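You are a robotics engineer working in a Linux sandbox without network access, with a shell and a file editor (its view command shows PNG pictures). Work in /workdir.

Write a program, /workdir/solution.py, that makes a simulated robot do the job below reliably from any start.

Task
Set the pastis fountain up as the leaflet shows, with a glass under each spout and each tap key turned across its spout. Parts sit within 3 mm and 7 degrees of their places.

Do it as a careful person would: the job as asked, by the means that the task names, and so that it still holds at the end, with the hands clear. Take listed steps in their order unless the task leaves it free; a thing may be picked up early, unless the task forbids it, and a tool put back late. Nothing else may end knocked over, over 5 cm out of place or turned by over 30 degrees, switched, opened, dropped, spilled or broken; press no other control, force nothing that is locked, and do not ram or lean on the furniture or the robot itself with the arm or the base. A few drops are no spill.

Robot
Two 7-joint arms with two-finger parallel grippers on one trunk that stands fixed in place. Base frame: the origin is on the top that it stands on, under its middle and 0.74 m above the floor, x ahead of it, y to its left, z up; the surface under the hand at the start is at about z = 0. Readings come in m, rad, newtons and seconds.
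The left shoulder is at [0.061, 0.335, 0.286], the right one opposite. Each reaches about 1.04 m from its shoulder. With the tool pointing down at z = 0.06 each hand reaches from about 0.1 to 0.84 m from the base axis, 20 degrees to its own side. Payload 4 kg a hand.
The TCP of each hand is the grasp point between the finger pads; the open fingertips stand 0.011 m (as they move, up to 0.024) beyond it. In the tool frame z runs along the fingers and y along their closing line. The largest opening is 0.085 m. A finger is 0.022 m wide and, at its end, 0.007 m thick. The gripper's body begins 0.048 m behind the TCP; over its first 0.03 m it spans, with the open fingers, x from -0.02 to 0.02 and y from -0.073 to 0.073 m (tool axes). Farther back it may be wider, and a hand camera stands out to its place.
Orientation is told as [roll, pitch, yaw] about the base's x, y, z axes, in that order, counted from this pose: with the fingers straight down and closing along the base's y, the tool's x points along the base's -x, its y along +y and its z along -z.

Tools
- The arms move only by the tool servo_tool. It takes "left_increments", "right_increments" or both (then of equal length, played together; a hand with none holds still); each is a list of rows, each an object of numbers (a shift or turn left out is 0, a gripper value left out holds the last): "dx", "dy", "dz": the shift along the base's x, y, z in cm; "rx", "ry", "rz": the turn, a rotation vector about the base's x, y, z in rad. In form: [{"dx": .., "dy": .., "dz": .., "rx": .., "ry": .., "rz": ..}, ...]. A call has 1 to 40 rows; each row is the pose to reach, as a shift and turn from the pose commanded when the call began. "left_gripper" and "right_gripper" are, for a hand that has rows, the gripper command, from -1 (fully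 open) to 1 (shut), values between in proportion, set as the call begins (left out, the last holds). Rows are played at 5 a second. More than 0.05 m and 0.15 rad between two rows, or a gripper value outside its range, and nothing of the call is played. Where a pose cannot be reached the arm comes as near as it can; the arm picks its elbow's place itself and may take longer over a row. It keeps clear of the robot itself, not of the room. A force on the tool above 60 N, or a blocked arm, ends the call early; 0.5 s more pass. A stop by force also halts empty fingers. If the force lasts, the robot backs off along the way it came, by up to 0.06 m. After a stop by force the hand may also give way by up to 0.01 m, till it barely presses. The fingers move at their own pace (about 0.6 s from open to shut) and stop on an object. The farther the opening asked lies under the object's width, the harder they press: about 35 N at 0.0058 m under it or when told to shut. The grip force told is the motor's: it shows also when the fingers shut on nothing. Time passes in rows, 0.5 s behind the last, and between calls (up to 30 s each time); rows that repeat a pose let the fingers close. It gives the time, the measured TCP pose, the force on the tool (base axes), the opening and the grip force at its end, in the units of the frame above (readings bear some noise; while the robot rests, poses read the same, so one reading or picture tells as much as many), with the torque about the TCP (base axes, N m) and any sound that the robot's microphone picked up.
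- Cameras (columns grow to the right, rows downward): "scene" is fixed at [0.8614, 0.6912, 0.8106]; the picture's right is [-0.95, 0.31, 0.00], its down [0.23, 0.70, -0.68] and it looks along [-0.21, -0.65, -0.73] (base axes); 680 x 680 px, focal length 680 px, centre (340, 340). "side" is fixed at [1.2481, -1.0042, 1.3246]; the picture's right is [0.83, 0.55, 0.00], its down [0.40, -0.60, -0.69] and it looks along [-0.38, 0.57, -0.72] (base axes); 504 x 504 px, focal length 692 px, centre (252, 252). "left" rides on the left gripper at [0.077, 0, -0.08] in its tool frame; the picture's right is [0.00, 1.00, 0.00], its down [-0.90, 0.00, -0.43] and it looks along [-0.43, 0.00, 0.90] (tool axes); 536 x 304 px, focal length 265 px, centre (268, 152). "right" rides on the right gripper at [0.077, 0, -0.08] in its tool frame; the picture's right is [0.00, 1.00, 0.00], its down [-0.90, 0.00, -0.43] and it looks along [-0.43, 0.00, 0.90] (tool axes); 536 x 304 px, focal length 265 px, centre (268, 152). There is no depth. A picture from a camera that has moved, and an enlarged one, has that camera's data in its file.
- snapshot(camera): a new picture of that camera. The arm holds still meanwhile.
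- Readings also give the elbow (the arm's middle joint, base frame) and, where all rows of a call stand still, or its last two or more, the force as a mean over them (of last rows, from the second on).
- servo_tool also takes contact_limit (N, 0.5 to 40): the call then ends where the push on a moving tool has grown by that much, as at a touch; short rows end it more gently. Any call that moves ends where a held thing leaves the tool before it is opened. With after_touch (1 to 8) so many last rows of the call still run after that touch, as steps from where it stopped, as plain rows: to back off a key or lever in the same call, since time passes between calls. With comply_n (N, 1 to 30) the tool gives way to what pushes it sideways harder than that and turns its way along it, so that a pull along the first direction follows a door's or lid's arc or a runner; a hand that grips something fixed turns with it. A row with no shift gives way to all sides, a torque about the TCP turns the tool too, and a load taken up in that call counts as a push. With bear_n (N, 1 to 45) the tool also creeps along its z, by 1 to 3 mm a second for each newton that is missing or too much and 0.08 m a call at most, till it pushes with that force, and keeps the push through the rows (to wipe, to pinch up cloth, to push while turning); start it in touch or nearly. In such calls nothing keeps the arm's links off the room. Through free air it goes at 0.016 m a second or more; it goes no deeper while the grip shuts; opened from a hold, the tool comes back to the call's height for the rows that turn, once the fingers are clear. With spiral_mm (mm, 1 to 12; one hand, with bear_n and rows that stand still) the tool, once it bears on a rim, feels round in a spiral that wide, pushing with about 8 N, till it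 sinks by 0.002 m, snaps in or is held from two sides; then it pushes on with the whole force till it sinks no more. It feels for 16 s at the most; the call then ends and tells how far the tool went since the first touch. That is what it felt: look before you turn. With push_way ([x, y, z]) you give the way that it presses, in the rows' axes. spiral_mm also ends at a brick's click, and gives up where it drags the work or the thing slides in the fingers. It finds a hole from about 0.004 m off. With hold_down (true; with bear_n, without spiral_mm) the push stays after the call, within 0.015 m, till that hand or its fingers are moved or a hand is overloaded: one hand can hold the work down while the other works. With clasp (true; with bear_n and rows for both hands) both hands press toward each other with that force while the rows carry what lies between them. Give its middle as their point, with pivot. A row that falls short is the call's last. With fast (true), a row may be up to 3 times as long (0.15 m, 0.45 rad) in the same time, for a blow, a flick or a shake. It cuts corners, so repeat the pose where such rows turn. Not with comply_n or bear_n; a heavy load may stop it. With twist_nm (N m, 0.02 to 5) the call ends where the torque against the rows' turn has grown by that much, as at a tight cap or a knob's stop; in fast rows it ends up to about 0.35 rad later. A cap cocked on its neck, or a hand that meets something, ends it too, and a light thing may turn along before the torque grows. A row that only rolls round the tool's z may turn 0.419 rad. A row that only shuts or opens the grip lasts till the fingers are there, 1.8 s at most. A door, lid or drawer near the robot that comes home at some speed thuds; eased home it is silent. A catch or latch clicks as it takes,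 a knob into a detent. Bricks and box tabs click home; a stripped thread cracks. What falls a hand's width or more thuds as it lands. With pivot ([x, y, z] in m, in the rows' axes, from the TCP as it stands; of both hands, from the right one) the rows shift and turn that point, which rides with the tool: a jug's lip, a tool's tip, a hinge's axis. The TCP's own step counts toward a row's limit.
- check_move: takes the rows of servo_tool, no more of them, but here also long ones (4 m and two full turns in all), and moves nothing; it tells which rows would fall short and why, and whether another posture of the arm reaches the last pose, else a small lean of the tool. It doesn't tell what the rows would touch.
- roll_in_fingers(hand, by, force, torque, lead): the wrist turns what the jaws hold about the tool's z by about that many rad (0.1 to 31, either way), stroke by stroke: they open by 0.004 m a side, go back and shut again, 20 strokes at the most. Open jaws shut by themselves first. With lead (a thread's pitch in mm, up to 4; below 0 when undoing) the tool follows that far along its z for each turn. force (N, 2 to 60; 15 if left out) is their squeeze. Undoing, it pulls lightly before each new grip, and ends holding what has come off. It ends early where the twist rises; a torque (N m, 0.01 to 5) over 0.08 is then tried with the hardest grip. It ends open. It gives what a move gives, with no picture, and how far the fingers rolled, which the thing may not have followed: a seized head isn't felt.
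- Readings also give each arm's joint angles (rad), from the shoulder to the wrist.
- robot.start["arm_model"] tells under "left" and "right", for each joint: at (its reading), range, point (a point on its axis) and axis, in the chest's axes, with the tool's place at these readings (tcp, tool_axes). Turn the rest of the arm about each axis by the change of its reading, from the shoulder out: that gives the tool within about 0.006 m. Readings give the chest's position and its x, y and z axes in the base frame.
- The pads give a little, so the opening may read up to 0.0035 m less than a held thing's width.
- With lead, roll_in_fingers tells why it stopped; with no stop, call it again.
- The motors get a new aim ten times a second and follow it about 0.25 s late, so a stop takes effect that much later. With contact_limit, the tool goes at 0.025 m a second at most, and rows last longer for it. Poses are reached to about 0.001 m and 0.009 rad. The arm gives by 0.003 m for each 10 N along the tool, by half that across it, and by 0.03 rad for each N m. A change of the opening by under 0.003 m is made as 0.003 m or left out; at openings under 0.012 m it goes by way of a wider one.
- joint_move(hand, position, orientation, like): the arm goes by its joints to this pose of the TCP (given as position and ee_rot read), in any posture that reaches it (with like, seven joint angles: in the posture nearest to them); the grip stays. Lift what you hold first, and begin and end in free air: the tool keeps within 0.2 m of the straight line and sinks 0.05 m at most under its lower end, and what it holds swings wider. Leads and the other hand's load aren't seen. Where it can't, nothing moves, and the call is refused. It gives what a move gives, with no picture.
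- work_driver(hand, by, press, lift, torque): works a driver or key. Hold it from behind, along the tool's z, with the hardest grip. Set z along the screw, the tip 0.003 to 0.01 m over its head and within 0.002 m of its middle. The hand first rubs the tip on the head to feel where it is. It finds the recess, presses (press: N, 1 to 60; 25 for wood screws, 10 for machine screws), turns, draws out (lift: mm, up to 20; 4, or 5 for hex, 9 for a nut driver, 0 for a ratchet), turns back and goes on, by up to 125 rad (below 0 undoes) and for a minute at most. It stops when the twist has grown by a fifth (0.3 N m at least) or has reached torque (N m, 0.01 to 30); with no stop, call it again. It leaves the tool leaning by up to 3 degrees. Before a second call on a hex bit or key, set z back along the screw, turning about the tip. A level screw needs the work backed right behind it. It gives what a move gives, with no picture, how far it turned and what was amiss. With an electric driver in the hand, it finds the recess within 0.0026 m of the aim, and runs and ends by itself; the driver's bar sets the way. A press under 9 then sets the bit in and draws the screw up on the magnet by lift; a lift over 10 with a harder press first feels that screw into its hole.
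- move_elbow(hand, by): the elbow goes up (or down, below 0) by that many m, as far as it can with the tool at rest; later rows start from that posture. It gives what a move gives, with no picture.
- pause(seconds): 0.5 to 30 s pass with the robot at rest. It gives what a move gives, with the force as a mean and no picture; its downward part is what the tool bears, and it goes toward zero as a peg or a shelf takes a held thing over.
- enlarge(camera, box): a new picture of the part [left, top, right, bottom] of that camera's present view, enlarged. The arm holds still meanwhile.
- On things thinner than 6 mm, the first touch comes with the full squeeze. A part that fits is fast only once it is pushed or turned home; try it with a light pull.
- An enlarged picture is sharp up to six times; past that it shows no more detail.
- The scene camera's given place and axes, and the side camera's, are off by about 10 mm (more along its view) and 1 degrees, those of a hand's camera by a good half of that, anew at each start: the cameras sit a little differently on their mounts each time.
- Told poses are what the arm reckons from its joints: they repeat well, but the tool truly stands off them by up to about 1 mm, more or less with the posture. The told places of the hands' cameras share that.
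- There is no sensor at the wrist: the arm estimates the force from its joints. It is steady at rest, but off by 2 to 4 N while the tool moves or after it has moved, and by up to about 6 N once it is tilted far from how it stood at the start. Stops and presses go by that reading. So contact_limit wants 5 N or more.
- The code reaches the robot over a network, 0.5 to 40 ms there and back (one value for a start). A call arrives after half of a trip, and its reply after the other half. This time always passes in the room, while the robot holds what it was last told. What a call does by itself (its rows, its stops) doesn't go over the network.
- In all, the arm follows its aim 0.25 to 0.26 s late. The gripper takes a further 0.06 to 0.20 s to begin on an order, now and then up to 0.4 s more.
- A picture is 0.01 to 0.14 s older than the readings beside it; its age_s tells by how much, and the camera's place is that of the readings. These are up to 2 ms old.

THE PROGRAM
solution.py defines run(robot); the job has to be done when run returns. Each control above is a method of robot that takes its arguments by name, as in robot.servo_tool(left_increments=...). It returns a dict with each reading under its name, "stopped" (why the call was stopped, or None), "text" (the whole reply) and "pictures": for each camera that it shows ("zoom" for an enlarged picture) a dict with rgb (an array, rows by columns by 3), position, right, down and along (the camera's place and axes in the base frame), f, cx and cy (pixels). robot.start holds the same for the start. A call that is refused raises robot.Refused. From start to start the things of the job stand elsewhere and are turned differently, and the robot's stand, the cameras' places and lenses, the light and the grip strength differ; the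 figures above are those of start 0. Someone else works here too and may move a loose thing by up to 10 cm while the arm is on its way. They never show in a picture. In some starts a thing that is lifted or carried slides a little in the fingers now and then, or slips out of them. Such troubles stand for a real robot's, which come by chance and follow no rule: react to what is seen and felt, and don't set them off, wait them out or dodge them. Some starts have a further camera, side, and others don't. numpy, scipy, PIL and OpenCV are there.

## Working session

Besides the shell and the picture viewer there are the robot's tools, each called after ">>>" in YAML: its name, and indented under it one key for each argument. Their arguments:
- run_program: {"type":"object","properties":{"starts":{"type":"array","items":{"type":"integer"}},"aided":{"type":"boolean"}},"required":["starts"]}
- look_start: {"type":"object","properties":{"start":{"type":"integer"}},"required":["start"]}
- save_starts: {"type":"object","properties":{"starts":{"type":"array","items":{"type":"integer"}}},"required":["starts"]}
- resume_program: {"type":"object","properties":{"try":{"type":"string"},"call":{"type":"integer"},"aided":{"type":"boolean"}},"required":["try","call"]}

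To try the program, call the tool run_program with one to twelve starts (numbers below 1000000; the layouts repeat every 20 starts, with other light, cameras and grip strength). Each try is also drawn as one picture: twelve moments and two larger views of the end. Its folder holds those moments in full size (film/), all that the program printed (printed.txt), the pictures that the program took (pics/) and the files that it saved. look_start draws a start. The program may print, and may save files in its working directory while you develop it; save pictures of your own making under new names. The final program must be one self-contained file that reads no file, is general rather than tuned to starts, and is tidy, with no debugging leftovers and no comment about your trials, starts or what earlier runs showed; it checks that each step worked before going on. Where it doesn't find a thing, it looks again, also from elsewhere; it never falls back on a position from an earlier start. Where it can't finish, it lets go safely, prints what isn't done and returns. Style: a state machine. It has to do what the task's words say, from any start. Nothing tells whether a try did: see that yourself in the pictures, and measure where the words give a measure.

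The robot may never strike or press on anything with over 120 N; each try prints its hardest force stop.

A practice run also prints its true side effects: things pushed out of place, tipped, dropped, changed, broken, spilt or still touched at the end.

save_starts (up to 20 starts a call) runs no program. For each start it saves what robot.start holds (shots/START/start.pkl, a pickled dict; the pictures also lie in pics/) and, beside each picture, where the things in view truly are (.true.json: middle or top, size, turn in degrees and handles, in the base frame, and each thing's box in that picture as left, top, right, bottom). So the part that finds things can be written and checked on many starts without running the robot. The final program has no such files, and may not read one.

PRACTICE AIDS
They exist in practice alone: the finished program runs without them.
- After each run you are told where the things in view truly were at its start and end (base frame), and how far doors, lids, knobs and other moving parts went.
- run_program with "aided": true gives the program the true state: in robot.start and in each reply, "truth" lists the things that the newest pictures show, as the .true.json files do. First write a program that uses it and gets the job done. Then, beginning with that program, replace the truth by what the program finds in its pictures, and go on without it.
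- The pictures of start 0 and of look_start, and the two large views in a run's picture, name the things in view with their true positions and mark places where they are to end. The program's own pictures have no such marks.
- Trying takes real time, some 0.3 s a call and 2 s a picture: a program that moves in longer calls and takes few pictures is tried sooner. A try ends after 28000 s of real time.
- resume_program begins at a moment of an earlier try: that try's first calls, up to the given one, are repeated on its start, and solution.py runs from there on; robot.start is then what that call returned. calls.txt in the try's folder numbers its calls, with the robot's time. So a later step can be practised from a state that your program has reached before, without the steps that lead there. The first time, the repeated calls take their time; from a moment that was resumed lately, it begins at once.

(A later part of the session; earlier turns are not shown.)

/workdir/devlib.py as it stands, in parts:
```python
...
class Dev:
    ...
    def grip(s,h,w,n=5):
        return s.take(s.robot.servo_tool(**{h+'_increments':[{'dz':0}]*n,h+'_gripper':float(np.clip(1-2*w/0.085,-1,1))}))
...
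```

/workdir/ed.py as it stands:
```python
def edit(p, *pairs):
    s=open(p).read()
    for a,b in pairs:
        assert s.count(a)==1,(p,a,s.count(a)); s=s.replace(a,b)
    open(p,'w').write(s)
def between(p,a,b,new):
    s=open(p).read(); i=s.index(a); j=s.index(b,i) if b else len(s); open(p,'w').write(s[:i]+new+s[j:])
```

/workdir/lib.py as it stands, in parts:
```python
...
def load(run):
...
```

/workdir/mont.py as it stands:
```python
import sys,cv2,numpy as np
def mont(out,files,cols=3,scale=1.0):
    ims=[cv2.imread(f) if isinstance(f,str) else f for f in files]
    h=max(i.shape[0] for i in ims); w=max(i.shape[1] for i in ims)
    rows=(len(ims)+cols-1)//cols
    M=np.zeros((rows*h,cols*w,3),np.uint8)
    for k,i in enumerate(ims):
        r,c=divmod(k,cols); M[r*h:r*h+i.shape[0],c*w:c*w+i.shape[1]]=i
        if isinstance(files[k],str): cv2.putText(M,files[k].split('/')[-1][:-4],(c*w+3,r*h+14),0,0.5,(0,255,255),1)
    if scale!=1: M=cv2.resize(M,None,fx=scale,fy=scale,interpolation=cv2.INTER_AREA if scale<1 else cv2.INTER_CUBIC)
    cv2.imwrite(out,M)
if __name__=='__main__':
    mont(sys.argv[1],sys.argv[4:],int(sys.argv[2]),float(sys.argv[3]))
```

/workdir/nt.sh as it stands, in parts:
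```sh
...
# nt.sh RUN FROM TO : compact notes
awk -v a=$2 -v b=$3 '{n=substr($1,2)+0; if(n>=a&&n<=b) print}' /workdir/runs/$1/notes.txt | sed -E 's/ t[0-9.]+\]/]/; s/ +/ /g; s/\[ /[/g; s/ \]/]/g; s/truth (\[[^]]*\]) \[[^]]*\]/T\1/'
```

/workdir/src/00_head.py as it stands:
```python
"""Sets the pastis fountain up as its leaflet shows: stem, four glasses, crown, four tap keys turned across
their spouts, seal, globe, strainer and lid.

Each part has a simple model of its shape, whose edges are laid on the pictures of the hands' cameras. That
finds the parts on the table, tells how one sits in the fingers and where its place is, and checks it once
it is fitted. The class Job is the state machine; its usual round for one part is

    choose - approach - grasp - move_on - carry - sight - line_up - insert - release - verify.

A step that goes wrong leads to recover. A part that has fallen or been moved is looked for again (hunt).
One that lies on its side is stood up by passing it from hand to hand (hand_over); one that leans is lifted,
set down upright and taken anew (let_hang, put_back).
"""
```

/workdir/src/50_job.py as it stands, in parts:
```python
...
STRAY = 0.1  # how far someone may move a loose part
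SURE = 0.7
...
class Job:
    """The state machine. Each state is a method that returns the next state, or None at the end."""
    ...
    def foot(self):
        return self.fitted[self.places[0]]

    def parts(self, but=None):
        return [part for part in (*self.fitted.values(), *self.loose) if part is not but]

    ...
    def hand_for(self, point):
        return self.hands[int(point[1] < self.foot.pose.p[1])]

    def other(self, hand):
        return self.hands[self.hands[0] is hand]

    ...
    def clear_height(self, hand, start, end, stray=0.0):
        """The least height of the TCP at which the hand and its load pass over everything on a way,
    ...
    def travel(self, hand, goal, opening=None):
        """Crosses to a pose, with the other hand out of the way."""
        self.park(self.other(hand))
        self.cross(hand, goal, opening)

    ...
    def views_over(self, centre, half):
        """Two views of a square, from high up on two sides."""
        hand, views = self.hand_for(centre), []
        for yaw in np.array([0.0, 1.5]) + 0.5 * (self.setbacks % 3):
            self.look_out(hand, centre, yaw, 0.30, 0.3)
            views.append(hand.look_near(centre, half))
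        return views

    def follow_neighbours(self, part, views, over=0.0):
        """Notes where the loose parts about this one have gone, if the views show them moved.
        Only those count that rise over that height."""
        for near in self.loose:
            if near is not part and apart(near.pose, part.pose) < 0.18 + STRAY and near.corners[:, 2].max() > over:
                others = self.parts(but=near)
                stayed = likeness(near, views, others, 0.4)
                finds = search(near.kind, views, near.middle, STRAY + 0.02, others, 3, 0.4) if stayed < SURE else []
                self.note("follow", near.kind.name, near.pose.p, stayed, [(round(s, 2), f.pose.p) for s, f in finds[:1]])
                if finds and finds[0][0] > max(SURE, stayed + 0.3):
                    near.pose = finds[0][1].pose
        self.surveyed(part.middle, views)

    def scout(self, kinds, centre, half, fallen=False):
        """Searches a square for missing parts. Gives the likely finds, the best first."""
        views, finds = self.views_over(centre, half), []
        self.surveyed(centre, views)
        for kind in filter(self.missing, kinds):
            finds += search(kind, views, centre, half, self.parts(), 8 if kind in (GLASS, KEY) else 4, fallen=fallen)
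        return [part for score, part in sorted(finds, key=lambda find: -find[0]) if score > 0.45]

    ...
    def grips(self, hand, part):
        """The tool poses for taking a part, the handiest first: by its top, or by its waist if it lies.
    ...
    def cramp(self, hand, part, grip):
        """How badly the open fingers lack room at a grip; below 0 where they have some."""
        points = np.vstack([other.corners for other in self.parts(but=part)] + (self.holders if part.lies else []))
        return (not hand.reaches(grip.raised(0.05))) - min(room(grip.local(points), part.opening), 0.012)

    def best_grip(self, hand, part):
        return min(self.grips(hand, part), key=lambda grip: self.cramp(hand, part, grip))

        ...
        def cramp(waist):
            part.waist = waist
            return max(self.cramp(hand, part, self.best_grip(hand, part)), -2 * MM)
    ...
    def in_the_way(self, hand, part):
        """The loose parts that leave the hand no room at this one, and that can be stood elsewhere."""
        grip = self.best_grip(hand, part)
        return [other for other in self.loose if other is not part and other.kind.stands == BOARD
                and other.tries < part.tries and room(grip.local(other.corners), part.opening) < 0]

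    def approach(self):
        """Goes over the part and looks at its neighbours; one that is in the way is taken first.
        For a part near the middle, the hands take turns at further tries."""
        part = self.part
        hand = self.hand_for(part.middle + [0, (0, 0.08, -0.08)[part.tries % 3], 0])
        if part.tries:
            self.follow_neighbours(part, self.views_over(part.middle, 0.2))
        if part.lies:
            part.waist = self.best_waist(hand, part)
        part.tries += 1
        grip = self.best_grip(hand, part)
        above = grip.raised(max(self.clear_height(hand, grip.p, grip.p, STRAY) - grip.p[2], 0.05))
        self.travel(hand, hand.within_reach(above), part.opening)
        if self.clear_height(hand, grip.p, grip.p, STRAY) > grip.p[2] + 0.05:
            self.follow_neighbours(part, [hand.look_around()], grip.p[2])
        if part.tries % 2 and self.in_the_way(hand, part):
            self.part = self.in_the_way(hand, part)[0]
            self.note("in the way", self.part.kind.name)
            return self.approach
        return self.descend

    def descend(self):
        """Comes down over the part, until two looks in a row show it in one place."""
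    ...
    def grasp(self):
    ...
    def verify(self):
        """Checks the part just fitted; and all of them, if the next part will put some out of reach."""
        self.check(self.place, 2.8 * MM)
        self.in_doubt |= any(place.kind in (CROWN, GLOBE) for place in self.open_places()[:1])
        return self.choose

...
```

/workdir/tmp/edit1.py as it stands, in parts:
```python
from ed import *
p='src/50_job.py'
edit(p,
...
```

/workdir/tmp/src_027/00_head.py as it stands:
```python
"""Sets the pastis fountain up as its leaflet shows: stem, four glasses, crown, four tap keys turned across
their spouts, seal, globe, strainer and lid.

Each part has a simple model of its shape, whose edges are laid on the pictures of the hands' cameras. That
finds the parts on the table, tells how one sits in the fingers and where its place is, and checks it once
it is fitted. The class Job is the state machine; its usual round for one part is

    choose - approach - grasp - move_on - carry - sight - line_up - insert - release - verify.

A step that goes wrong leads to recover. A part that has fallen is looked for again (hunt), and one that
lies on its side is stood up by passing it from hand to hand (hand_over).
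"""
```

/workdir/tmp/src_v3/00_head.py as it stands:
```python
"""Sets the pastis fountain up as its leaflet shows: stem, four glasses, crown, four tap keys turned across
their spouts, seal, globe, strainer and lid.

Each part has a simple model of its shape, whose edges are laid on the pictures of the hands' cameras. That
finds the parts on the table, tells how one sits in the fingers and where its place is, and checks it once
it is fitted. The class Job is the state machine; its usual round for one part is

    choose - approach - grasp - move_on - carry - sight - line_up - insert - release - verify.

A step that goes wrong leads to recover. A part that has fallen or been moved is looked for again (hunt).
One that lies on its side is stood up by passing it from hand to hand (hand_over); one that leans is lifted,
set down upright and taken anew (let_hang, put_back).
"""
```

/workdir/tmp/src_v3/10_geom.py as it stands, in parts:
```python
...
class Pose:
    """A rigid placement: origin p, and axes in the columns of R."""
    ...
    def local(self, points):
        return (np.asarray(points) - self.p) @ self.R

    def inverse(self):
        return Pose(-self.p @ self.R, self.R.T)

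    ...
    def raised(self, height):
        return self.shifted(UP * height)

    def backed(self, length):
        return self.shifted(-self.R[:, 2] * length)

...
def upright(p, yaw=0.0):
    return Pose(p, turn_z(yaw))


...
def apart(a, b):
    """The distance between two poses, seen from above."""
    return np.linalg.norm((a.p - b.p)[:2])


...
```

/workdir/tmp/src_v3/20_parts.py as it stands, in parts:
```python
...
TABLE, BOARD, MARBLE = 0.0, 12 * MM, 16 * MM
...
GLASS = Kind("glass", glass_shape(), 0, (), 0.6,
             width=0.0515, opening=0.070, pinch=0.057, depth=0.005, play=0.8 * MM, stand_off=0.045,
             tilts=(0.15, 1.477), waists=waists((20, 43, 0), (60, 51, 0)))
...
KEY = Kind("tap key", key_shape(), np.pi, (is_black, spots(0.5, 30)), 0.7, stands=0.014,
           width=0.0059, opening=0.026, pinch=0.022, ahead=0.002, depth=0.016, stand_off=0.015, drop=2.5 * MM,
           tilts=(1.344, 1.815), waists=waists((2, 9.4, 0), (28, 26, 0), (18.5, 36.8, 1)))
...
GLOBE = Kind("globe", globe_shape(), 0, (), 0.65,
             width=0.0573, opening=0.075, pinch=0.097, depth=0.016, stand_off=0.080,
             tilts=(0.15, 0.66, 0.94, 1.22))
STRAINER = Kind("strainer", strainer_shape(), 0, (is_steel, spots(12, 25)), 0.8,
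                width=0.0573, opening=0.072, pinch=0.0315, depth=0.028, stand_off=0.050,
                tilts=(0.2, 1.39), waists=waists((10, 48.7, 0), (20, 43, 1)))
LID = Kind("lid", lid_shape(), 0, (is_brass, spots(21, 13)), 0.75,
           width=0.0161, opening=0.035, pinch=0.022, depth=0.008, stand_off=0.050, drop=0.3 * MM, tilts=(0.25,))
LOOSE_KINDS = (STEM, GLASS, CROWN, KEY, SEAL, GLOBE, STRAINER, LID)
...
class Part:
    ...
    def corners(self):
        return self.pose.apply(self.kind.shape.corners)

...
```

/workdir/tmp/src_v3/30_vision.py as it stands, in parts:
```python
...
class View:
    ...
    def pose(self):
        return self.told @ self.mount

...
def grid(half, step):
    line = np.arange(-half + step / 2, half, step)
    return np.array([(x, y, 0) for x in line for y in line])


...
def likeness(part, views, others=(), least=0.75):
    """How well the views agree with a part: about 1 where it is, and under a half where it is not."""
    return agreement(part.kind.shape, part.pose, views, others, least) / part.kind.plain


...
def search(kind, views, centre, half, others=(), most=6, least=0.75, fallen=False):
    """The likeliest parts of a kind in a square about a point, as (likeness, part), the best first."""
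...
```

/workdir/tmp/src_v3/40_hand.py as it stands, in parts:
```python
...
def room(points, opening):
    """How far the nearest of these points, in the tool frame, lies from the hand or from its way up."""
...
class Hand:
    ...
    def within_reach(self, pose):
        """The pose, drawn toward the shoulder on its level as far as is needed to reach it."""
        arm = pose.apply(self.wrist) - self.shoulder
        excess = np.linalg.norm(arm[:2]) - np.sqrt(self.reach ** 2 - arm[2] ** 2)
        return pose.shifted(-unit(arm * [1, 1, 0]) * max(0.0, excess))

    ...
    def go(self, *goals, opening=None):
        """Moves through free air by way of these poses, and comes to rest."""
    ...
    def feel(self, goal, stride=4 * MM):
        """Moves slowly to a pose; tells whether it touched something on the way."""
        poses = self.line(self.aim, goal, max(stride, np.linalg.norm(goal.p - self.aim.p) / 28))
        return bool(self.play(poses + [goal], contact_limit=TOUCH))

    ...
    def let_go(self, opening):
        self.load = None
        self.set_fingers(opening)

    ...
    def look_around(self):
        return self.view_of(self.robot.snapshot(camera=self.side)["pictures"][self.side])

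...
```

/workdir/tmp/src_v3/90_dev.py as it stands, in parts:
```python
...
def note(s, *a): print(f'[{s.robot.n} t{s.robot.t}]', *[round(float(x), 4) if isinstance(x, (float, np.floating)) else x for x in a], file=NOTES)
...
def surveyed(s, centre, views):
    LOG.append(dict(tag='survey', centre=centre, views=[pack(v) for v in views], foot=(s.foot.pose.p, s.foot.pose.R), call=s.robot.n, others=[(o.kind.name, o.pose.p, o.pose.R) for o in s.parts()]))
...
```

```bash
cd /workdir; cat > tmp/edit2.py <<'E'
from ed import *
p='src/50_job.py'
between(p,'    def follow_neighbours(self','    def scout(self','''    def neighbours(self, part, over=0.0):
        """The loose parts that rise over a height and that someone could have moved beside this one."""
        return [other for other in self.loose if other is not part
                and apart(other.pose, part.pose) < 0.18 + STRAY and other.corners[:, 2].max() > over]

    def follow(self, parts, views):
        """Notes the new place of each of these parts that the views show to have been moved."""
        self.surveyed(self.part.middle, views)
        for part in parts:
            others = self.parts(but=part)
            stayed = likeness(part, views, others, 0.4)
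            finds = search(part.kind, views, part.middle, STRAY + 0.02, others, 3, 0.4) if stayed < SURE else []
            self.note("follow", part.kind.name, part.pose.p, stayed, [(round(s, 2), f.pose.p) for s, f in finds[:1]])
            if finds and finds[0][0] > max(SURE, stayed + 0.3):
                part.pose = finds[0][1].pose

''')
edit(p,
('''        if part.tries:
            self.follow_neighbours(part, self.views_over(part.middle, 0.2))
''','''        if part.tries and self.neighbours(part):
            self.follow(self.neighbours(part), self.views_over(part.middle, 0.2))
'''),
('''        if self.clear_height(hand, grip.p, grip.p, STRAY) > grip.p[2] + 0.05:
            self.follow_neighbours(part, [hand.look_around()], grip.p[2])
        if part.tries % 2 and self.in_the_way(hand, part):
            self.part = self.in_the_way(hand, part)[0]
            self.note("in the way", self.part.kind.name)
            return self.approach
        return self.descend
''','''        tall = self.neighbours(part, grip.p[2] + 0.02)
        if tall:
            self.follow(tall, [hand.look_around()])
        self.part = next(self.in_the_way(hand, part), part) if part.tries % 2 else part
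        self.note("approach", part.kind.name, self.part.kind.name, self.part is part)
        return self.descend if self.part is part else self.approach
'''),
('''        return [other for other in self.loose if other is not part and other.kind.stands == BOARD
                and other.tries < part.tries and room(grip.local(other.corners), part.opening) < 0]
''','''        return (other for other in self.neighbours(part) if other.kind.stands == BOARD
                and other.tries < part.tries and room(grip.local(other.corners), part.opening) < 0)
'''))
edit('src/00_head.py',
("    choose - approach - grasp - move_on - carry - sight - line_up - insert - release - verify.","    choose - approach - descend - grasp - move_on - carry - sight - line_up - insert - release - verify."),
("set down upright and taken anew (let_hang, put_back).\n","set down upright and taken anew (let_hang, put_back). One that is in the hand's way is set aside (put_back).\n"))
E
python3 tmp/edit2.py
cat > tmp/98_shift.py <<'E'

# dev: moves a neighbour beside the next part behind the job's back
BUDGET = 1200
_choose = Job.choose
def choose(s):
    state = _choose(s)
    rng = np.random.default_rng(int(abs(s.foot.pose.p[0]) * 1e6))
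    if not hasattr(s, 'plan'):
        s.plan = [(KEY, GLOBE), (GLASS, GLOBE)] if rng.random() < 0.6 else [(KEY, GLOBE), (STRAINER, LID)]
    if state == s.approach:
        for target, kind in s.plan:
            if s.part.kind is not target: continue
            part = s.part; mover = next(p for p in s.loose if p.kind is kind)
            hand = s.hand_for(mover.middle)
            if s.hand_for(part.middle) is not hand: continue
            pts = mover.pose.p + grid(0.1, 0.005); old = mover.pose; good = []
            things = KDTree(np.vstack([o.corners for o in s.parts(but=mover)] + s.holders)[:, :2])
            for q in pts:
                if not 0.03 < np.linalg.norm(q - old.p) < 0.1: continue
                if things.query(q[:2])[0] < kind.shape.radius + 0.008: continue
                rel = q - s.foot.pose.p
                if abs(rel[0]) > 0.11 or not 0.19 < abs(rel[1]) < 0.39: continue
                mover.pose = upright(q)
                if s.cramp(hand, mover, s.best_grip(hand, mover)) < -0.003:
                    good.append((min(room(g.local(mover.corners), part.opening) for g in s.grips(hand, part)[:1]), q))
            mover.pose = old
            if not good or min(g[0] for g in good) > 0.004: continue
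            q = min(good, key=lambda g: g[0])[1]
            s.plan.remove((target, kind))
            s.part = mover
            assert s.approach() == s.descend and s.descend() == s.grasp
            s.grasp(); old = mover.pose
            down = upright(q) @ Pose(R=old.R) @ hand.load.pose.inverse()
            s.travel(hand, down.raised(0.03)); hand.feel(down); hand.let_go(mover.opening); hand.go(hand.aim.backed(0.05))
            hand.go(hand.aim.raised(0.2 - hand.aim.p[2]))
            s.loose.append(mover); s.part = part
            print('SHIFT', kind.name, old.p, '->', q, 'beside', target.name, part.pose.p, 'room', round(min(g[0] for g in good), 3), s.robot.n)
            break
    return state
choose.__name__ = 'choose'
Job.choose = choose
E
./build.sh tmp/98_shift.py; sed -n '/def in_the_way/,/def grasp/p' src/50_job.py
```

```text
1713 solution.py
    def in_the_way(self, hand, part):
        """The loose parts that leave the hand no room at this one, and that can be stood elsewhere."""
        grip = self.best_grip(hand, part)
        return (other for other in self.neighbours(part) if other.kind.stands == BOARD
                and other.tries < part.tries and room(grip.local(other.corners), part.opening) < 0)

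    def approach(self):
        """Goes over the part and looks at its neighbours; one that is in the way is taken first.
        For a part near the middle, the hands take turns at further tries."""
        part = self.part
        hand = self.hand_for(part.middle + [0, (0, 0.08, -0.08)[part.tries % 3], 0])
        if part.tries and self.neighbours(part):
            self.follow(self.neighbours(part), self.views_over(part.middle, 0.2))
        if part.lies:
            part.waist = self.best_waist(hand, part)
        part.tries += 1
        grip = self.best_grip(hand, part)
        above = grip.raised(max(self.clear_height(hand, grip.p, grip.p, STRAY) - grip.p[2], 0.05))
        self.travel(hand, hand.within_reach(above), part.opening)
        tall = self.neighbours(part, grip.p[2] + 0.02)
        if tall:
            self.follow(tall, [hand.look_around()])
        self.part = next(self.in_the_way(hand, part), part) if part.tries % 2 else part
        self.note("approach", part.kind.name, self.part.kind.name, self.part is part)
        return self.descend if self.part is part else self.approach

    def descend(self):
        """Comes down over the part, until two looks in a row show it in one place."""
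        hand, part, kind = self.hand, self.part, self.part.kind
        for look in range(5):
            before = part.pose
            if not self.examine(part):
                self.loose.remove(part)
                self.lost = before
                raise Trouble(f"the {kind.name} is not where it was")
            if look and apart(before, part.pose) < 1.5 * MM:
                return self.grasp
            grip = self.best_grip(hand, part)
            hover = grip.backed(part.corners[:, 2].max() + 0.012 + fingertip(part.width) - grip.p[2])
            hand.go(hand.within_reach(hover.raised(hand.aim.p[2] - hover.p[2])))
            if hand.feel(hover):
                raise Trouble(f"the hand met something on its way to the {kind.name}")
        raise Trouble(f"the {kind.name} does not stand still")

    def grasp(self):
```

>>> run_program:
  starts: [110,111,112,113]

```text
start 110: the program ran to its end; ended at 637 s after 417 calls; force stops 0; side effects: none; picture: runs/037_start110/film.png
truly, at the start (base frame, m): fountain foot middle [0.577, 0.036, 0.021], turned 91.0 degrees; fountain stem middle [0.698, -0.144, 0.063], turned 90.0 degrees; pastis glass middle [0.451, 0.422, 0.049], turned 94.0 degrees; pastis glass middle [0.698, -0.322, 0.049], turned 90.0 degrees; pastis glass middle [0.698, -0.232, 0.049], turned 90.0 degrees; pastis glass middle [0.541, 0.428, 0.049], turned 94.0 degrees; tap crown middle [0.555, -0.182, 0.035], turned 90.0 degrees; tap key middle [0.66, 0.441, 0.033], turned 94.0 degrees; tap key middle [0.615, -0.317, 0.033], turned 90.0 degrees; tap key middle [0.555, -0.317, 0.033], turned 90.0 degrees; tap key middle [0.635, 0.38, 0.033], turned 94.0 degrees; red seal middle [0.485, -0.307, 0.025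], turned 90.0 degrees; glass globe middle [0.485, 0.289, 0.067], turned 94.0 degrees; ice strainer middle [0.599, 0.262, 0.033], turned 94.0 degrees; fountain lid middle [0.674, 0.311, 0.03], turned 94.0 degrees; fountain leaflet middle [0.285, -0.122, 0.133], turned 86.0 degrees
truly, at the end (base frame, m): fountain foot middle [0.577, 0.036, 0.021], turned 91.0 degrees; fountain stem middle [0.577, 0.036, 0.071], turned 91.0 degrees; pastis glass middle [0.519, 0.092, 0.053], turned 116.0 degrees; pastis glass middle [0.521, -0.022, 0.053], turned 91.0 degrees; pastis glass middle [0.635, -0.019, 0.053], turned 90.0 degrees; pastis glass middle [0.632, 0.094, 0.053], turned 94.0 degrees; tap crown middle [0.577, 0.036, 0.131], turned 91.0 degrees; tap key middle [0.533, 0.078, 0.135], turned 46.0 degrees; tap key middle [0.62, -0.006, 0.135], turned 46.0 degrees; tap key middle [0.535, -0.007, 0.135], turned 136.0 degrees; tap key middle [0.618, 0.08, 0.135], turned 136.0 degrees; red seal middle [0.577, 0.036, 0.136], turned 90.0 degrees; glass globe middle [0.577, 0.037, 0.193], turned 94.0 degrees; ice strainer middle [0.577, 0.036, 0.241], turned 94.0 degrees; fountain lid middle [0.577, 0.037, 0.271], turned 94.0 degrees; dark fountain parts board middle [0.562, 0.34, 0.015], turned 94.0 degrees
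SHIFT globe [0.4866 0.289  0.012 ] -> [0.5642 0.3514 0.012 ] beside tap key [0.6362 0.3792 0.014 ] room -0.017 195
The fountain is set up.

start 111: the program ran to its end; ended at 867 s after 507 calls; force stops 0; side effects: none; picture: runs/037_start111/film.png
truly, at the start (base frame, m): fountain foot middle [0.571, 0.034, 0.021], turned 90.0 degrees; fountain stem middle [0.698, -0.144, 0.063], turned 90.0 degrees; pastis glass middle [0.484, 0.413, 0.049], turned 93.0 degrees; pastis glass middle [0.698, -0.322, 0.049], turned 90.0 degrees; pastis glass middle [0.698, -0.232, 0.049], turned 90.0 degrees; pastis glass middle [0.573, 0.419, 0.049], turned 93.0 degrees; tap crown middle [0.555, -0.182, 0.035], turned 90.0 degrees; tap key middle [0.693, 0.431, 0.033], turned 93.0 degrees; tap key middle [0.615, -0.317, 0.033], turned 90.0 degrees; tap key middle [0.555, -0.317, 0.033], turned 90.0 degrees; tap key middle [0.666, 0.369, 0.033], turned 93.0 degrees; red seal middle [0.485, -0.307, 0.025], turned 90.0 degrees; glass globe middle [0.516, 0.28, 0.067], turned 93.0 degrees; ice strainer middle [0.63, 0.252, 0.033], turned 93.0 degrees; fountain lid middle [0.706, 0.3, 0.03], turned 93.0 degrees; fountain leaflet middle [0.299, -0.153, 0.133], turned 83.0 degrees
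truly, at the end (base frame, m): fountain foot middle [0.571, 0.034, 0.021], turned 90.0 degrees; fountain stem middle [0.572, 0.034, 0.071], turned 90.0 degrees; pastis glass middle [0.515, 0.09, 0.053], turned 25.0 degrees; pastis glass middle [0.628, -0.022, 0.053], turned 94.0 degrees; pastis glass middle [0.516, -0.023, 0.053], turned -126.0 degrees; pastis glass middle [0.628, 0.091, 0.053], turned 94.0 degrees; tap crown middle [0.571, 0.034, 0.131], turned 91.0 degrees; tap key middle [0.528, 0.076, 0.135], turned 46.0 degrees; tap key middle [0.614, -0.008, 0.135], turned 46.0 degrees; tap key middle [0.529, -0.009, 0.135], turned 135.0 degrees; tap key middle [0.613, 0.077, 0.135], turned 136.0 degrees; red seal middle [0.571, 0.034, 0.136], turned 89.0 degrees; glass globe middle [0.572, 0.034, 0.193], turned 95.0 degrees; ice strainer middle [0.572, 0.034, 0.241], turned 94.0 degrees; fountain lid middle [0.572, 0.034, 0.271], turned 92.0 degrees; dark fountain parts board middle [0.594, 0.33, 0.015], turned 93.0 degrees
   |83| heard: thud
   |83| stopped in row 7 (right hand): the held thing left the tool; the commanded pose is now the measured one
carry: the glass has left the fingers
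   at call 83
SHIFT globe [0.5173 0.2816 0.012 ] -> [0.5298 0.3394 0.012 ] beside glass [0.4843 0.4156 0.012 ] room -0.005 129
SHIFT globe [0.5298 0.3392 0.012 ] -> [0.5821 0.3869 0.012 ] beside tap key [0.668  0.3718 0.014 ] room -0.017 269
descend: the lid is not where it was
   at call 460
The fountain is set up.

start 112: the program ran to its end; ended at 787 s after 462 calls; force stops 0; side effects: none; picture: runs/037_start112/film.png
truly, at the start (base frame, m): fountain foot middle [0.608, 0.056, 0.021], turned 93.0 degrees; fountain stem middle [0.69, -0.147, 0.063], turned 92.0 degrees; pastis glass middle [0.459, 0.413, 0.049], turned 93.0 degrees; pastis glass middle [0.696, -0.325, 0.049], turned 92.0 degrees; pastis glass middle [0.693, -0.235, 0.049], turned 92.0 degrees; pastis glass middle [0.549, 0.417, 0.049], turned 93.0 degrees; tap crown middle [0.548, -0.19, 0.035], turned 92.0 degrees; tap key middle [0.668, 0.427, 0.033], turned 93.0 degrees; tap key middle [0.613, -0.323, 0.033], turned 92.0 degrees; tap key middle [0.553, -0.325, 0.033], turned 92.0 degrees; tap key middle [0.641, 0.366, 0.033], turned 93.0 degrees; red seal middle [0.483, -0.318, 0.025], turned 92.0 degrees; glass globe middle [0.49, 0.279, 0.067], turned 93.0 degrees; ice strainer middle [0.603, 0.249, 0.033], turned 93.0 degrees; fountain lid middle [0.679, 0.297, 0.03], turned 93.0 degrees; dark fountain parts board middle [0.568, 0.328, 0.015], turned 93.0 degrees
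truly, at the end (base frame, m): fountain foot middle [0.608, 0.056, 0.021], turned 93.0 degrees; fountain stem middle [0.608, 0.056, 0.071], turned 93.0 degrees; pastis glass middle [0.662, 0.115, 0.053], turned 160.0 degrees; pastis glass middle [0.555, -0.003, 0.053], turned 94.0 degrees; pastis glass middle [0.668, 0.002, 0.053], turned 92.0 degrees; pastis glass middle [0.549, 0.109, 0.053], turned 115.0 degrees; tap crown middle [0.609, 0.056, 0.131], turned 93.0 degrees; tap key middle [0.564, 0.096, 0.135], turned 48.0 degrees; tap key middle [0.653, 0.016, 0.135], turned 48.0 degrees; tap key middle [0.568, 0.012, 0.135], turned 138.0 degrees; tap key middle [0.649, 0.101, 0.135], turned 138.0 degrees; red seal middle [0.608, 0.056, 0.136], turned 92.0 degrees; glass globe middle [0.609, 0.056, 0.193], turned 93.0 degrees; ice strainer middle [0.609, 0.055, 0.241], turned 92.0 degrees; fountain lid middle [0.609, 0.056, 0.271], turned 92.0 degrees; dark fountain parts board middle [0.568, 0.328, 0.015], turned 93.0 degrees
descend: the glass is not where it was
   at call 114
SHIFT globe [0.4892 0.2786 0.012 ] -> [0.5371 0.3661 0.012 ] beside glass [0.4586 0.4122 0.012 ] room -0.011 161
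SHIFT globe [0.5376 0.3664 0.012 ] -> [0.5549 0.3937 0.012 ] beside tap key [0.6408 0.366  0.014 ] room -0.017 226
The fountain is set up.

start 113: the program ran to its end; ended at 644 s after 419 calls; force stops 0; side effects: none; picture: runs/037_start113/film.png
truly, at the start (base frame, m): fountain foot middle [0.575, 0.057, 0.021], turned 83.0 degrees; fountain stem middle [0.698, -0.15, 0.063], turned 87.0 degrees; pastis glass middle [0.49, 0.422, 0.049], turned 90.0 degrees; pastis glass middle [0.689, -0.328, 0.049], turned 87.0 degrees; pastis glass middle [0.693, -0.238, 0.049], turned 87.0 degrees; pastis glass middle [0.58, 0.422, 0.049], turned 90.0 degrees; tap crown middle [0.553, -0.181, 0.035], turned 87.0 degrees; tap key middle [0.7, 0.427, 0.033], turned 90.0 degrees; tap key middle [0.606, -0.319, 0.033], turned 87.0 degrees; tap key middle [0.546, -0.316, 0.033], turned 87.0 degrees; tap key middle [0.67, 0.367, 0.033], turned 90.0 degrees; red seal middle [0.477, -0.302, 0.025], turned 87.0 degrees; glass globe middle [0.515, 0.287, 0.067], turned 90.0 degrees; ice strainer middle [0.627, 0.252, 0.033], turned 90.0 degrees; fountain lid middle [0.705, 0.296, 0.03], turned 90.0 degrees; fountain leaflet middle [0.312, -0.135, 0.133], turned 85.0 degrees
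truly, at the end (base frame, m): fountain foot middle [0.575, 0.057, 0.021], turned 83.0 degrees; fountain stem middle [0.575, 0.056, 0.071], turned 83.0 degrees; pastis glass middle [0.526, 0.12, 0.053], turned 113.0 degrees; pastis glass middle [0.512, 0.008, 0.053], turned 87.0 degrees; pastis glass middle [0.624, -0.007, 0.053], turned 87.0 degrees; pastis glass middle [0.639, 0.105, 0.053], turned 90.0 degrees; tap crown middle [0.575, 0.057, 0.131], turned 83.0 degrees; tap key middle [0.538, 0.104, 0.135], turned 37.0 degrees; tap key middle [0.612, 0.009, 0.135], turned 38.0 degrees; tap key middle [0.528, 0.02, 0.135], turned 128.0 degrees; tap key middle [0.622, 0.093, 0.135], turned 128.0 degrees; red seal middle [0.575, 0.057, 0.136], turned 87.0 degrees; glass globe middle [0.575, 0.056, 0.193], turned 91.0 degrees; ice strainer middle [0.575, 0.057, 0.241], turned 90.0 degrees; fountain lid middle [0.575, 0.057, 0.271], turned 90.0 degrees; dark fountain parts board middle [0.595, 0.332, 0.015], turned 90.0 degrees
SHIFT globe [0.5145 0.2858 0.012 ] -> [0.5922 0.3482 0.012 ] beside tap key [0.6705 0.3657 0.014 ] room -0.017 197
The fountain is set up.
```

```bash
cd /workdir; for s in 110 111 112 113; do echo == $s; grep -E "follow|approach.*False" runs/037_start$s/notes.txt | sed -E 's/ t[0-9.]+\]/]/; s/ +/ /g; s/np.float64//g; s/array//g' | cut -c1-150; done
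```

```text
== 110
[88] follow globe [0.4867 0.2889 0.012 ] 0.6886 [((0.71), ([0.4856, 0.2881, 0.012 ]))]
[109] follow globe [0.4867 0.2889 0.012 ] 0.0 [((0.2), ([0.4317, 0.3999, 0.012 ]))]
[197] follow globe [0.4866 0.289 0.012 ] 0.0564 [((0.97), ([0.5647, 0.3509, 0.012 ]))]
[197] approach tap key globe False
[215] follow strainer [0.6007 0.2614 0.012 ] 1.0763 []
[215] follow lid [0.6759 0.3107 0.012 ] 0.8677 []
[215] follow tap key [0.6622 0.4408 0.014 ] 0.7932 []
[215] follow globe [0.5064 0.396 0.012 ] 0.8996 []
[217] follow globe [0.5064 0.396 0.012 ] 0.8422 []
[280] follow globe [0.5064 0.396 0.012 ] 0.9123 []
== 111
[131] follow globe [0.5173 0.2816 0.012 ] -0.1935 [((0.88), ([0.5296, 0.3394, 0.012 ]))]
[152] follow globe [0.5296 0.3394 0.012 ] 1.0655 []
[271] follow globe [0.5298 0.3392 0.012 ] -0.0732 [((0.87), ([0.582 , 0.3869, 0.012 ]))]
[271] approach tap key globe False
[289] follow strainer [0.6313 0.2537 0.012 ] 1.0208 []
[289] follow lid [0.7073 0.3027 0.012 ] 0.8113 []
[289] follow tap key [0.6944 0.4335 0.014 ] 0.8114 []
[289] follow globe [0.5028 0.3955 0.012 ] 0.9098 []
[291] follow globe [0.5028 0.3955 0.012 ] 0.8741 []
[354] follow globe [0.5028 0.3955 0.012 ] 0.4716 [((0.48), ([0.5037, 0.3946, 0.012 ]))]
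== 112
[90] follow globe [0.4896 0.2786 0.012 ] 0.1658 [((0.35), ([0.5041, 0.302 , 0.012 ]))]
[163] follow globe [0.4892 0.2786 0.012 ] 0.0217 [((0.88), ([0.5374, 0.3662, 0.012 ]))]
[228] follow globe [0.5376 0.3664 0.012 ] -0.0042 [((0.7), ([0.5562, 0.3967, 0.012 ]))]
[228] approach tap key globe False
[246] follow strainer [0.603 0.2489 0.012 ] 1.1187 []
[246] follow lid [0.6792 0.2966 0.012 ] 0.7981 []
[246] follow tap key [0.6681 0.4271 0.014 ] 0.8423 []
[246] follow globe [0.538 0.4157 0.012 ] 0.8483 []
[248] follow globe [0.538 0.4157 0.012 ] 0.8579 []
[320] follow globe [0.538 0.4157 0.012 ] 0.8361 []
== 113
[92] follow globe [0.5147 0.2857 0.012 ] 0.7073 []
[113] follow globe [0.5147 0.2857 0.012 ] 0.0 [((0.23), ([0.4747, 0.3958, 0.012 ]))]
[199] follow globe [0.5145 0.2858 0.012 ] 0.054 [((0.99), ([0.5914, 0.3479, 0.012 ]))]
[199] approach tap key globe False
[217] follow strainer [0.6267 0.2506 0.012 ] 1.0849 []
[217] follow lid [0.7053 0.2946 0.012 ] 0.8894 []
[217] follow tap key [0.7004 0.4256 0.014 ] 0.8483 []
[217] follow globe [0.5051 0.4173 0.012 ] 0.8955 []
[219] follow globe [0.5051 0.4173 0.012 ] 0.8663 []
[284] follow globe [0.5051 0.4173 0.012 ] 0.639 [((0.64), ([0.5054, 0.4174, 0.012 ]))]
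```

```bash
cd /workdir; cat > tmp/fp.py <<'E'
from lib import *
import sys,collections
res=collections.defaultdict(list); rng=np.random.default_rng(0)
for run in sorted(glob.glob('runs/037_*')):
    for l in load(run[5:]):
        if l['tag']!='survey' or len(l['others'])<15: continue
        views=l['views']; parts=l['others']
        for kind in LOOSE_KINDS:
            for k in range(3):
                a=rng.uniform(0,6.28); c=l['centre']+rng.uniform(0.05,0.28)*np.array([np.cos(a),np.sin(a),0])
                f=search(kind,views,c,0.12,parts,3,0.4)
                if f:
                    d=min(apart(f[0][1].pose,p.pose) for p in parts if p.kind is kind)
                    if d>0.02: res[(kind.name,len(views))].append((round(f[0][0],2),run[-3:],l['call'],f[0][1].pose.p[:2].round(3).tolist()))
for k,v in sorted(res.items()): print(k,len(v),sorted(v)[::-1][:4])
E
time python3 tmp/fp.py
```

```text
('crown', 1) 57 [(np.float64(0.33), '111', 354, [0.445, 0.494]), (np.float64(0.32), '112', 228, [0.682, 0.257]), (np.float64(0.29), '113', 219, [0.848, 0.54]), (np.float64(0.29), '110', 217, [0.402, 0.365])]
('crown', 2) 10 [(np.float64(0.25), '113', 217, [0.447, 0.363]), (np.float64(0.2), '112', 246, [0.718, 0.293]), (np.float64(0.17), '110', 215, [0.734, 0.326]), (np.float64(0.16), '112', 246, [0.661, 0.191])]
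('glass', 1) 57 [(np.float64(0.68), '112', 90, [0.513, 0.295]), (np.float64(0.67), '112', 320, [0.657, 0.612]), (np.float64(0.67), '112', 90, [0.51, 0.299]), (np.float64(0.64), '110', 197, [0.634, 0.575])]
('glass', 2) 12 [(np.float64(0.5), '112', 246, [0.583, 0.153]), (np.float64(0.45), '112', 246, [0.737, 0.364]), (np.float64(0.45), '112', 246, [0.522, 0.392]), (np.float64(0.44), '110', 215, [0.731, 0.366])]
('globe', 1) 57 [(np.float64(0.99), '113', 199, [0.591, 0.348]), (np.float64(0.99), '113', 199, [0.591, 0.348]), (np.float64(0.97), '110', 197, [0.565, 0.351]), (np.float64(0.88), '112', 163, [0.537, 0.366])]
('globe', 2) 12 [(np.float64(0.33), '112', 246, [0.598, 0.154]), (np.float64(0.33), '111', 289, [0.685, 0.178]), (np.float64(0.31), '113', 217, [0.686, 0.158]), (np.float64(0.27), '112', 246, [0.623, 0.671])]
('lid', 1) 59 [(np.float64(0.58), '110', 217, [0.399, 0.347]), (np.float64(0.56), '112', 248, [0.826, 0.586]), (np.float64(0.55), '110', 197, [0.396, 0.387]), (np.float64(0.54), '113', 199, [0.431, 0.385])]
('lid', 2) 11 [(np.float64(0.34), '110', 215, [0.739, 0.459]), (np.float64(0.32), '113', 217, [0.43, 0.374]), (np.float64(0.31), '113', 217, [0.43, 0.375]), (np.float64(0.29), '111', 289, [0.697, 0.168])]
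('seal', 1) 57 [(np.float64(0.45), '112', 320, [0.533, 0.57]), (np.float64(0.45), '112', 320, [0.533, 0.57]), (np.float64(0.45), '110', 280, [0.532, 0.581]), (np.float64(0.45), '110', 280, [0.531, 0.581])]
('seal', 2) 12 [(np.float64(0.36), '111', 289, [0.785, 0.202]), (np.float64(0.34), '113', 217, [0.754, 0.366]), (np.float64(0.34), '112', 246, [0.668, 0.186]), (np.float64(0.33), '112', 246, [0.995, 0.405])]
('stem', 1) 60 [(np.float64(0.56), '113', 199, [0.657, 0.278]), (np.float64(0.54), '110', 88, [0.398, 0.343]), (np.float64(0.5), '111', 131, [0.43, 0.34]), (np.float64(0.47), '112', 90, [0.651, 0.419])]
('stem', 2) 12 [(np.float64(0.22), '111', 289, [0.674, 0.122]), (np.float64(0.21), '113', 217, [0.469, 0.344]), (np.float64(0.2), '111', 289, [0.673, 0.124]), (np.float64(0.19), '113', 217, [0.664, 0.314])]
('strainer', 1) 59 [(np.float64(0.73), '112', 163, [0.397, 0.321]), (np.float64(0.65), '112', 320, [0.732, 0.324]), (np.float64(0.6), '112', 90, [0.605, 0.595]), (np.float64(0.6), '111', 131, [0.51, 0.337])]
('strainer', 2) 12 [(np.float64(0.53), '111', 289, [0.468, 0.425]), (np.float64(0.52), '111', 289, [0.469, 0.428]), (np.float64(0.36), '113', 217, [0.629, 0.141]), (np.float64(0.35), '112', 246, [0.516, 0.077])]
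('tap key', 1) 58 [(np.float64(0.8), '111', 131, [0.435, 0.625]), (np.float64(0.78), '110', 88, [0.408, 0.633]), (np.float64(0.67), '112', 163, [0.369, 0.343]), (np.float64(0.67), '112', 90, [0.525, 0.299])]
('tap key', 2) 12 [(np.float64(0.58), '112', 246, [0.53, 0.666]), (np.float64(0.58), '111', 289, [0.607, 0.246]), (np.float64(0.55), '112', 246, [0.627, 0.242]), (np.float64(0.54), '113', 217, [0.61, 0.27])]
real	4m11.581s
user	4m2.426s
sys	0m9.167s
```

```bash
cd /workdir; cat > tmp/edit3.py <<'E'
from ed import *
p='src/50_job.py'
between(p,'    def follow(self','    def scout(self','''    def follow(self, part, views):
        """Notes the new place of a part if the views show it moved. Tells whether they show it at all."""
        others = self.parts(but=part)
        stayed = likeness(part, views, others, 0.4)
        finds = search(part.kind, views, part.middle, STRAY + 0.02, others, 3, 0.4) if stayed < SURE else []
        self.note("follow", len(views), part.kind.name, part.pose.p, stayed, [(s, f.pose.p) for s, f in finds[:1]])
        if finds and finds[0][0] > max(SURE, stayed + 0.3):
            part.pose = finds[0][1].pose
            return True
        return stayed > 0.55

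    def take_stock(self, part):
        """Looks from high up where the neighbours of a part are now."""
        views = self.views_over(part.middle, 0.2)
        self.surveyed(part.middle, views)
        for other in self.neighbours(part):
            self.follow(other, views)

''')
edit(p,
('''            self.follow(self.neighbours(part), self.views_over(part.middle, 0.2))
''','''            self.take_stock(part)
'''),
('''        self.travel(hand, hand.within_reach(above), part.opening)
        tall = self.neighbours(part, grip.p[2] + 0.02)
        if tall:
            self.follow(tall, [hand.look_around()])
''','''        self.travel(hand, hand.within_reach(above), part.opening)
        if not all(self.follow(tall, [hand.look_around()]) for tall in self.neighbours(part, grip.p[2] + 0.02)):
            self.take_stock(part)
            self.travel(hand, hand.within_reach(above), part.opening)
'''))
E
python3 tmp/edit3.py; ./build.sh src/91_drop.py; sed -n '/def neighbours/,/def is_new/p' src/50_job.py
```

```text
1704 solution.py
    def neighbours(self, part, over=0.0):
        """The loose parts that rise over a height and that someone could have moved beside this one."""
        return [other for other in self.loose if other is not part
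                and apart(other.pose, part.pose) < 0.18 + STRAY and other.corners[:, 2].max() > over]

    def follow(self, part, views):
        """Notes the new place of a part if the views show it moved. Tells whether they show it at all."""
        others = self.parts(but=part)
        stayed = likeness(part, views, others, 0.4)
        finds = search(part.kind, views, part.middle, STRAY + 0.02, others, 3, 0.4) if stayed < SURE else []
        self.note("follow", len(views), part.kind.name, part.pose.p, stayed, [(s, f.pose.p) for s, f in finds[:1]])
        if finds and finds[0][0] > max(SURE, stayed + 0.3):
            part.pose = finds[0][1].pose
            return True
        return stayed > 0.55

    def take_stock(self, part):
        """Looks from high up where the neighbours of a part are now."""
        views = self.views_over(part.middle, 0.2)
        self.surveyed(part.middle, views)
        for other in self.neighbours(part):
            self.follow(other, views)

    def scout(self, kinds, centre, half, fallen=False):
        """Searches a square for missing parts. Gives the likely finds, the best first."""
        views, finds = self.views_over(centre, half), []
        self.surveyed(centre, views)
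        for kind in filter(self.missing, kinds):
            finds += search(kind, views, centre, half, self.parts(), 8 if kind in (GLASS, KEY) else 4, fallen=fallen)
        return [part for score, part in sorted(finds, key=lambda find: -find[0]) if score > 0.45]

    def is_new(self, part):
```

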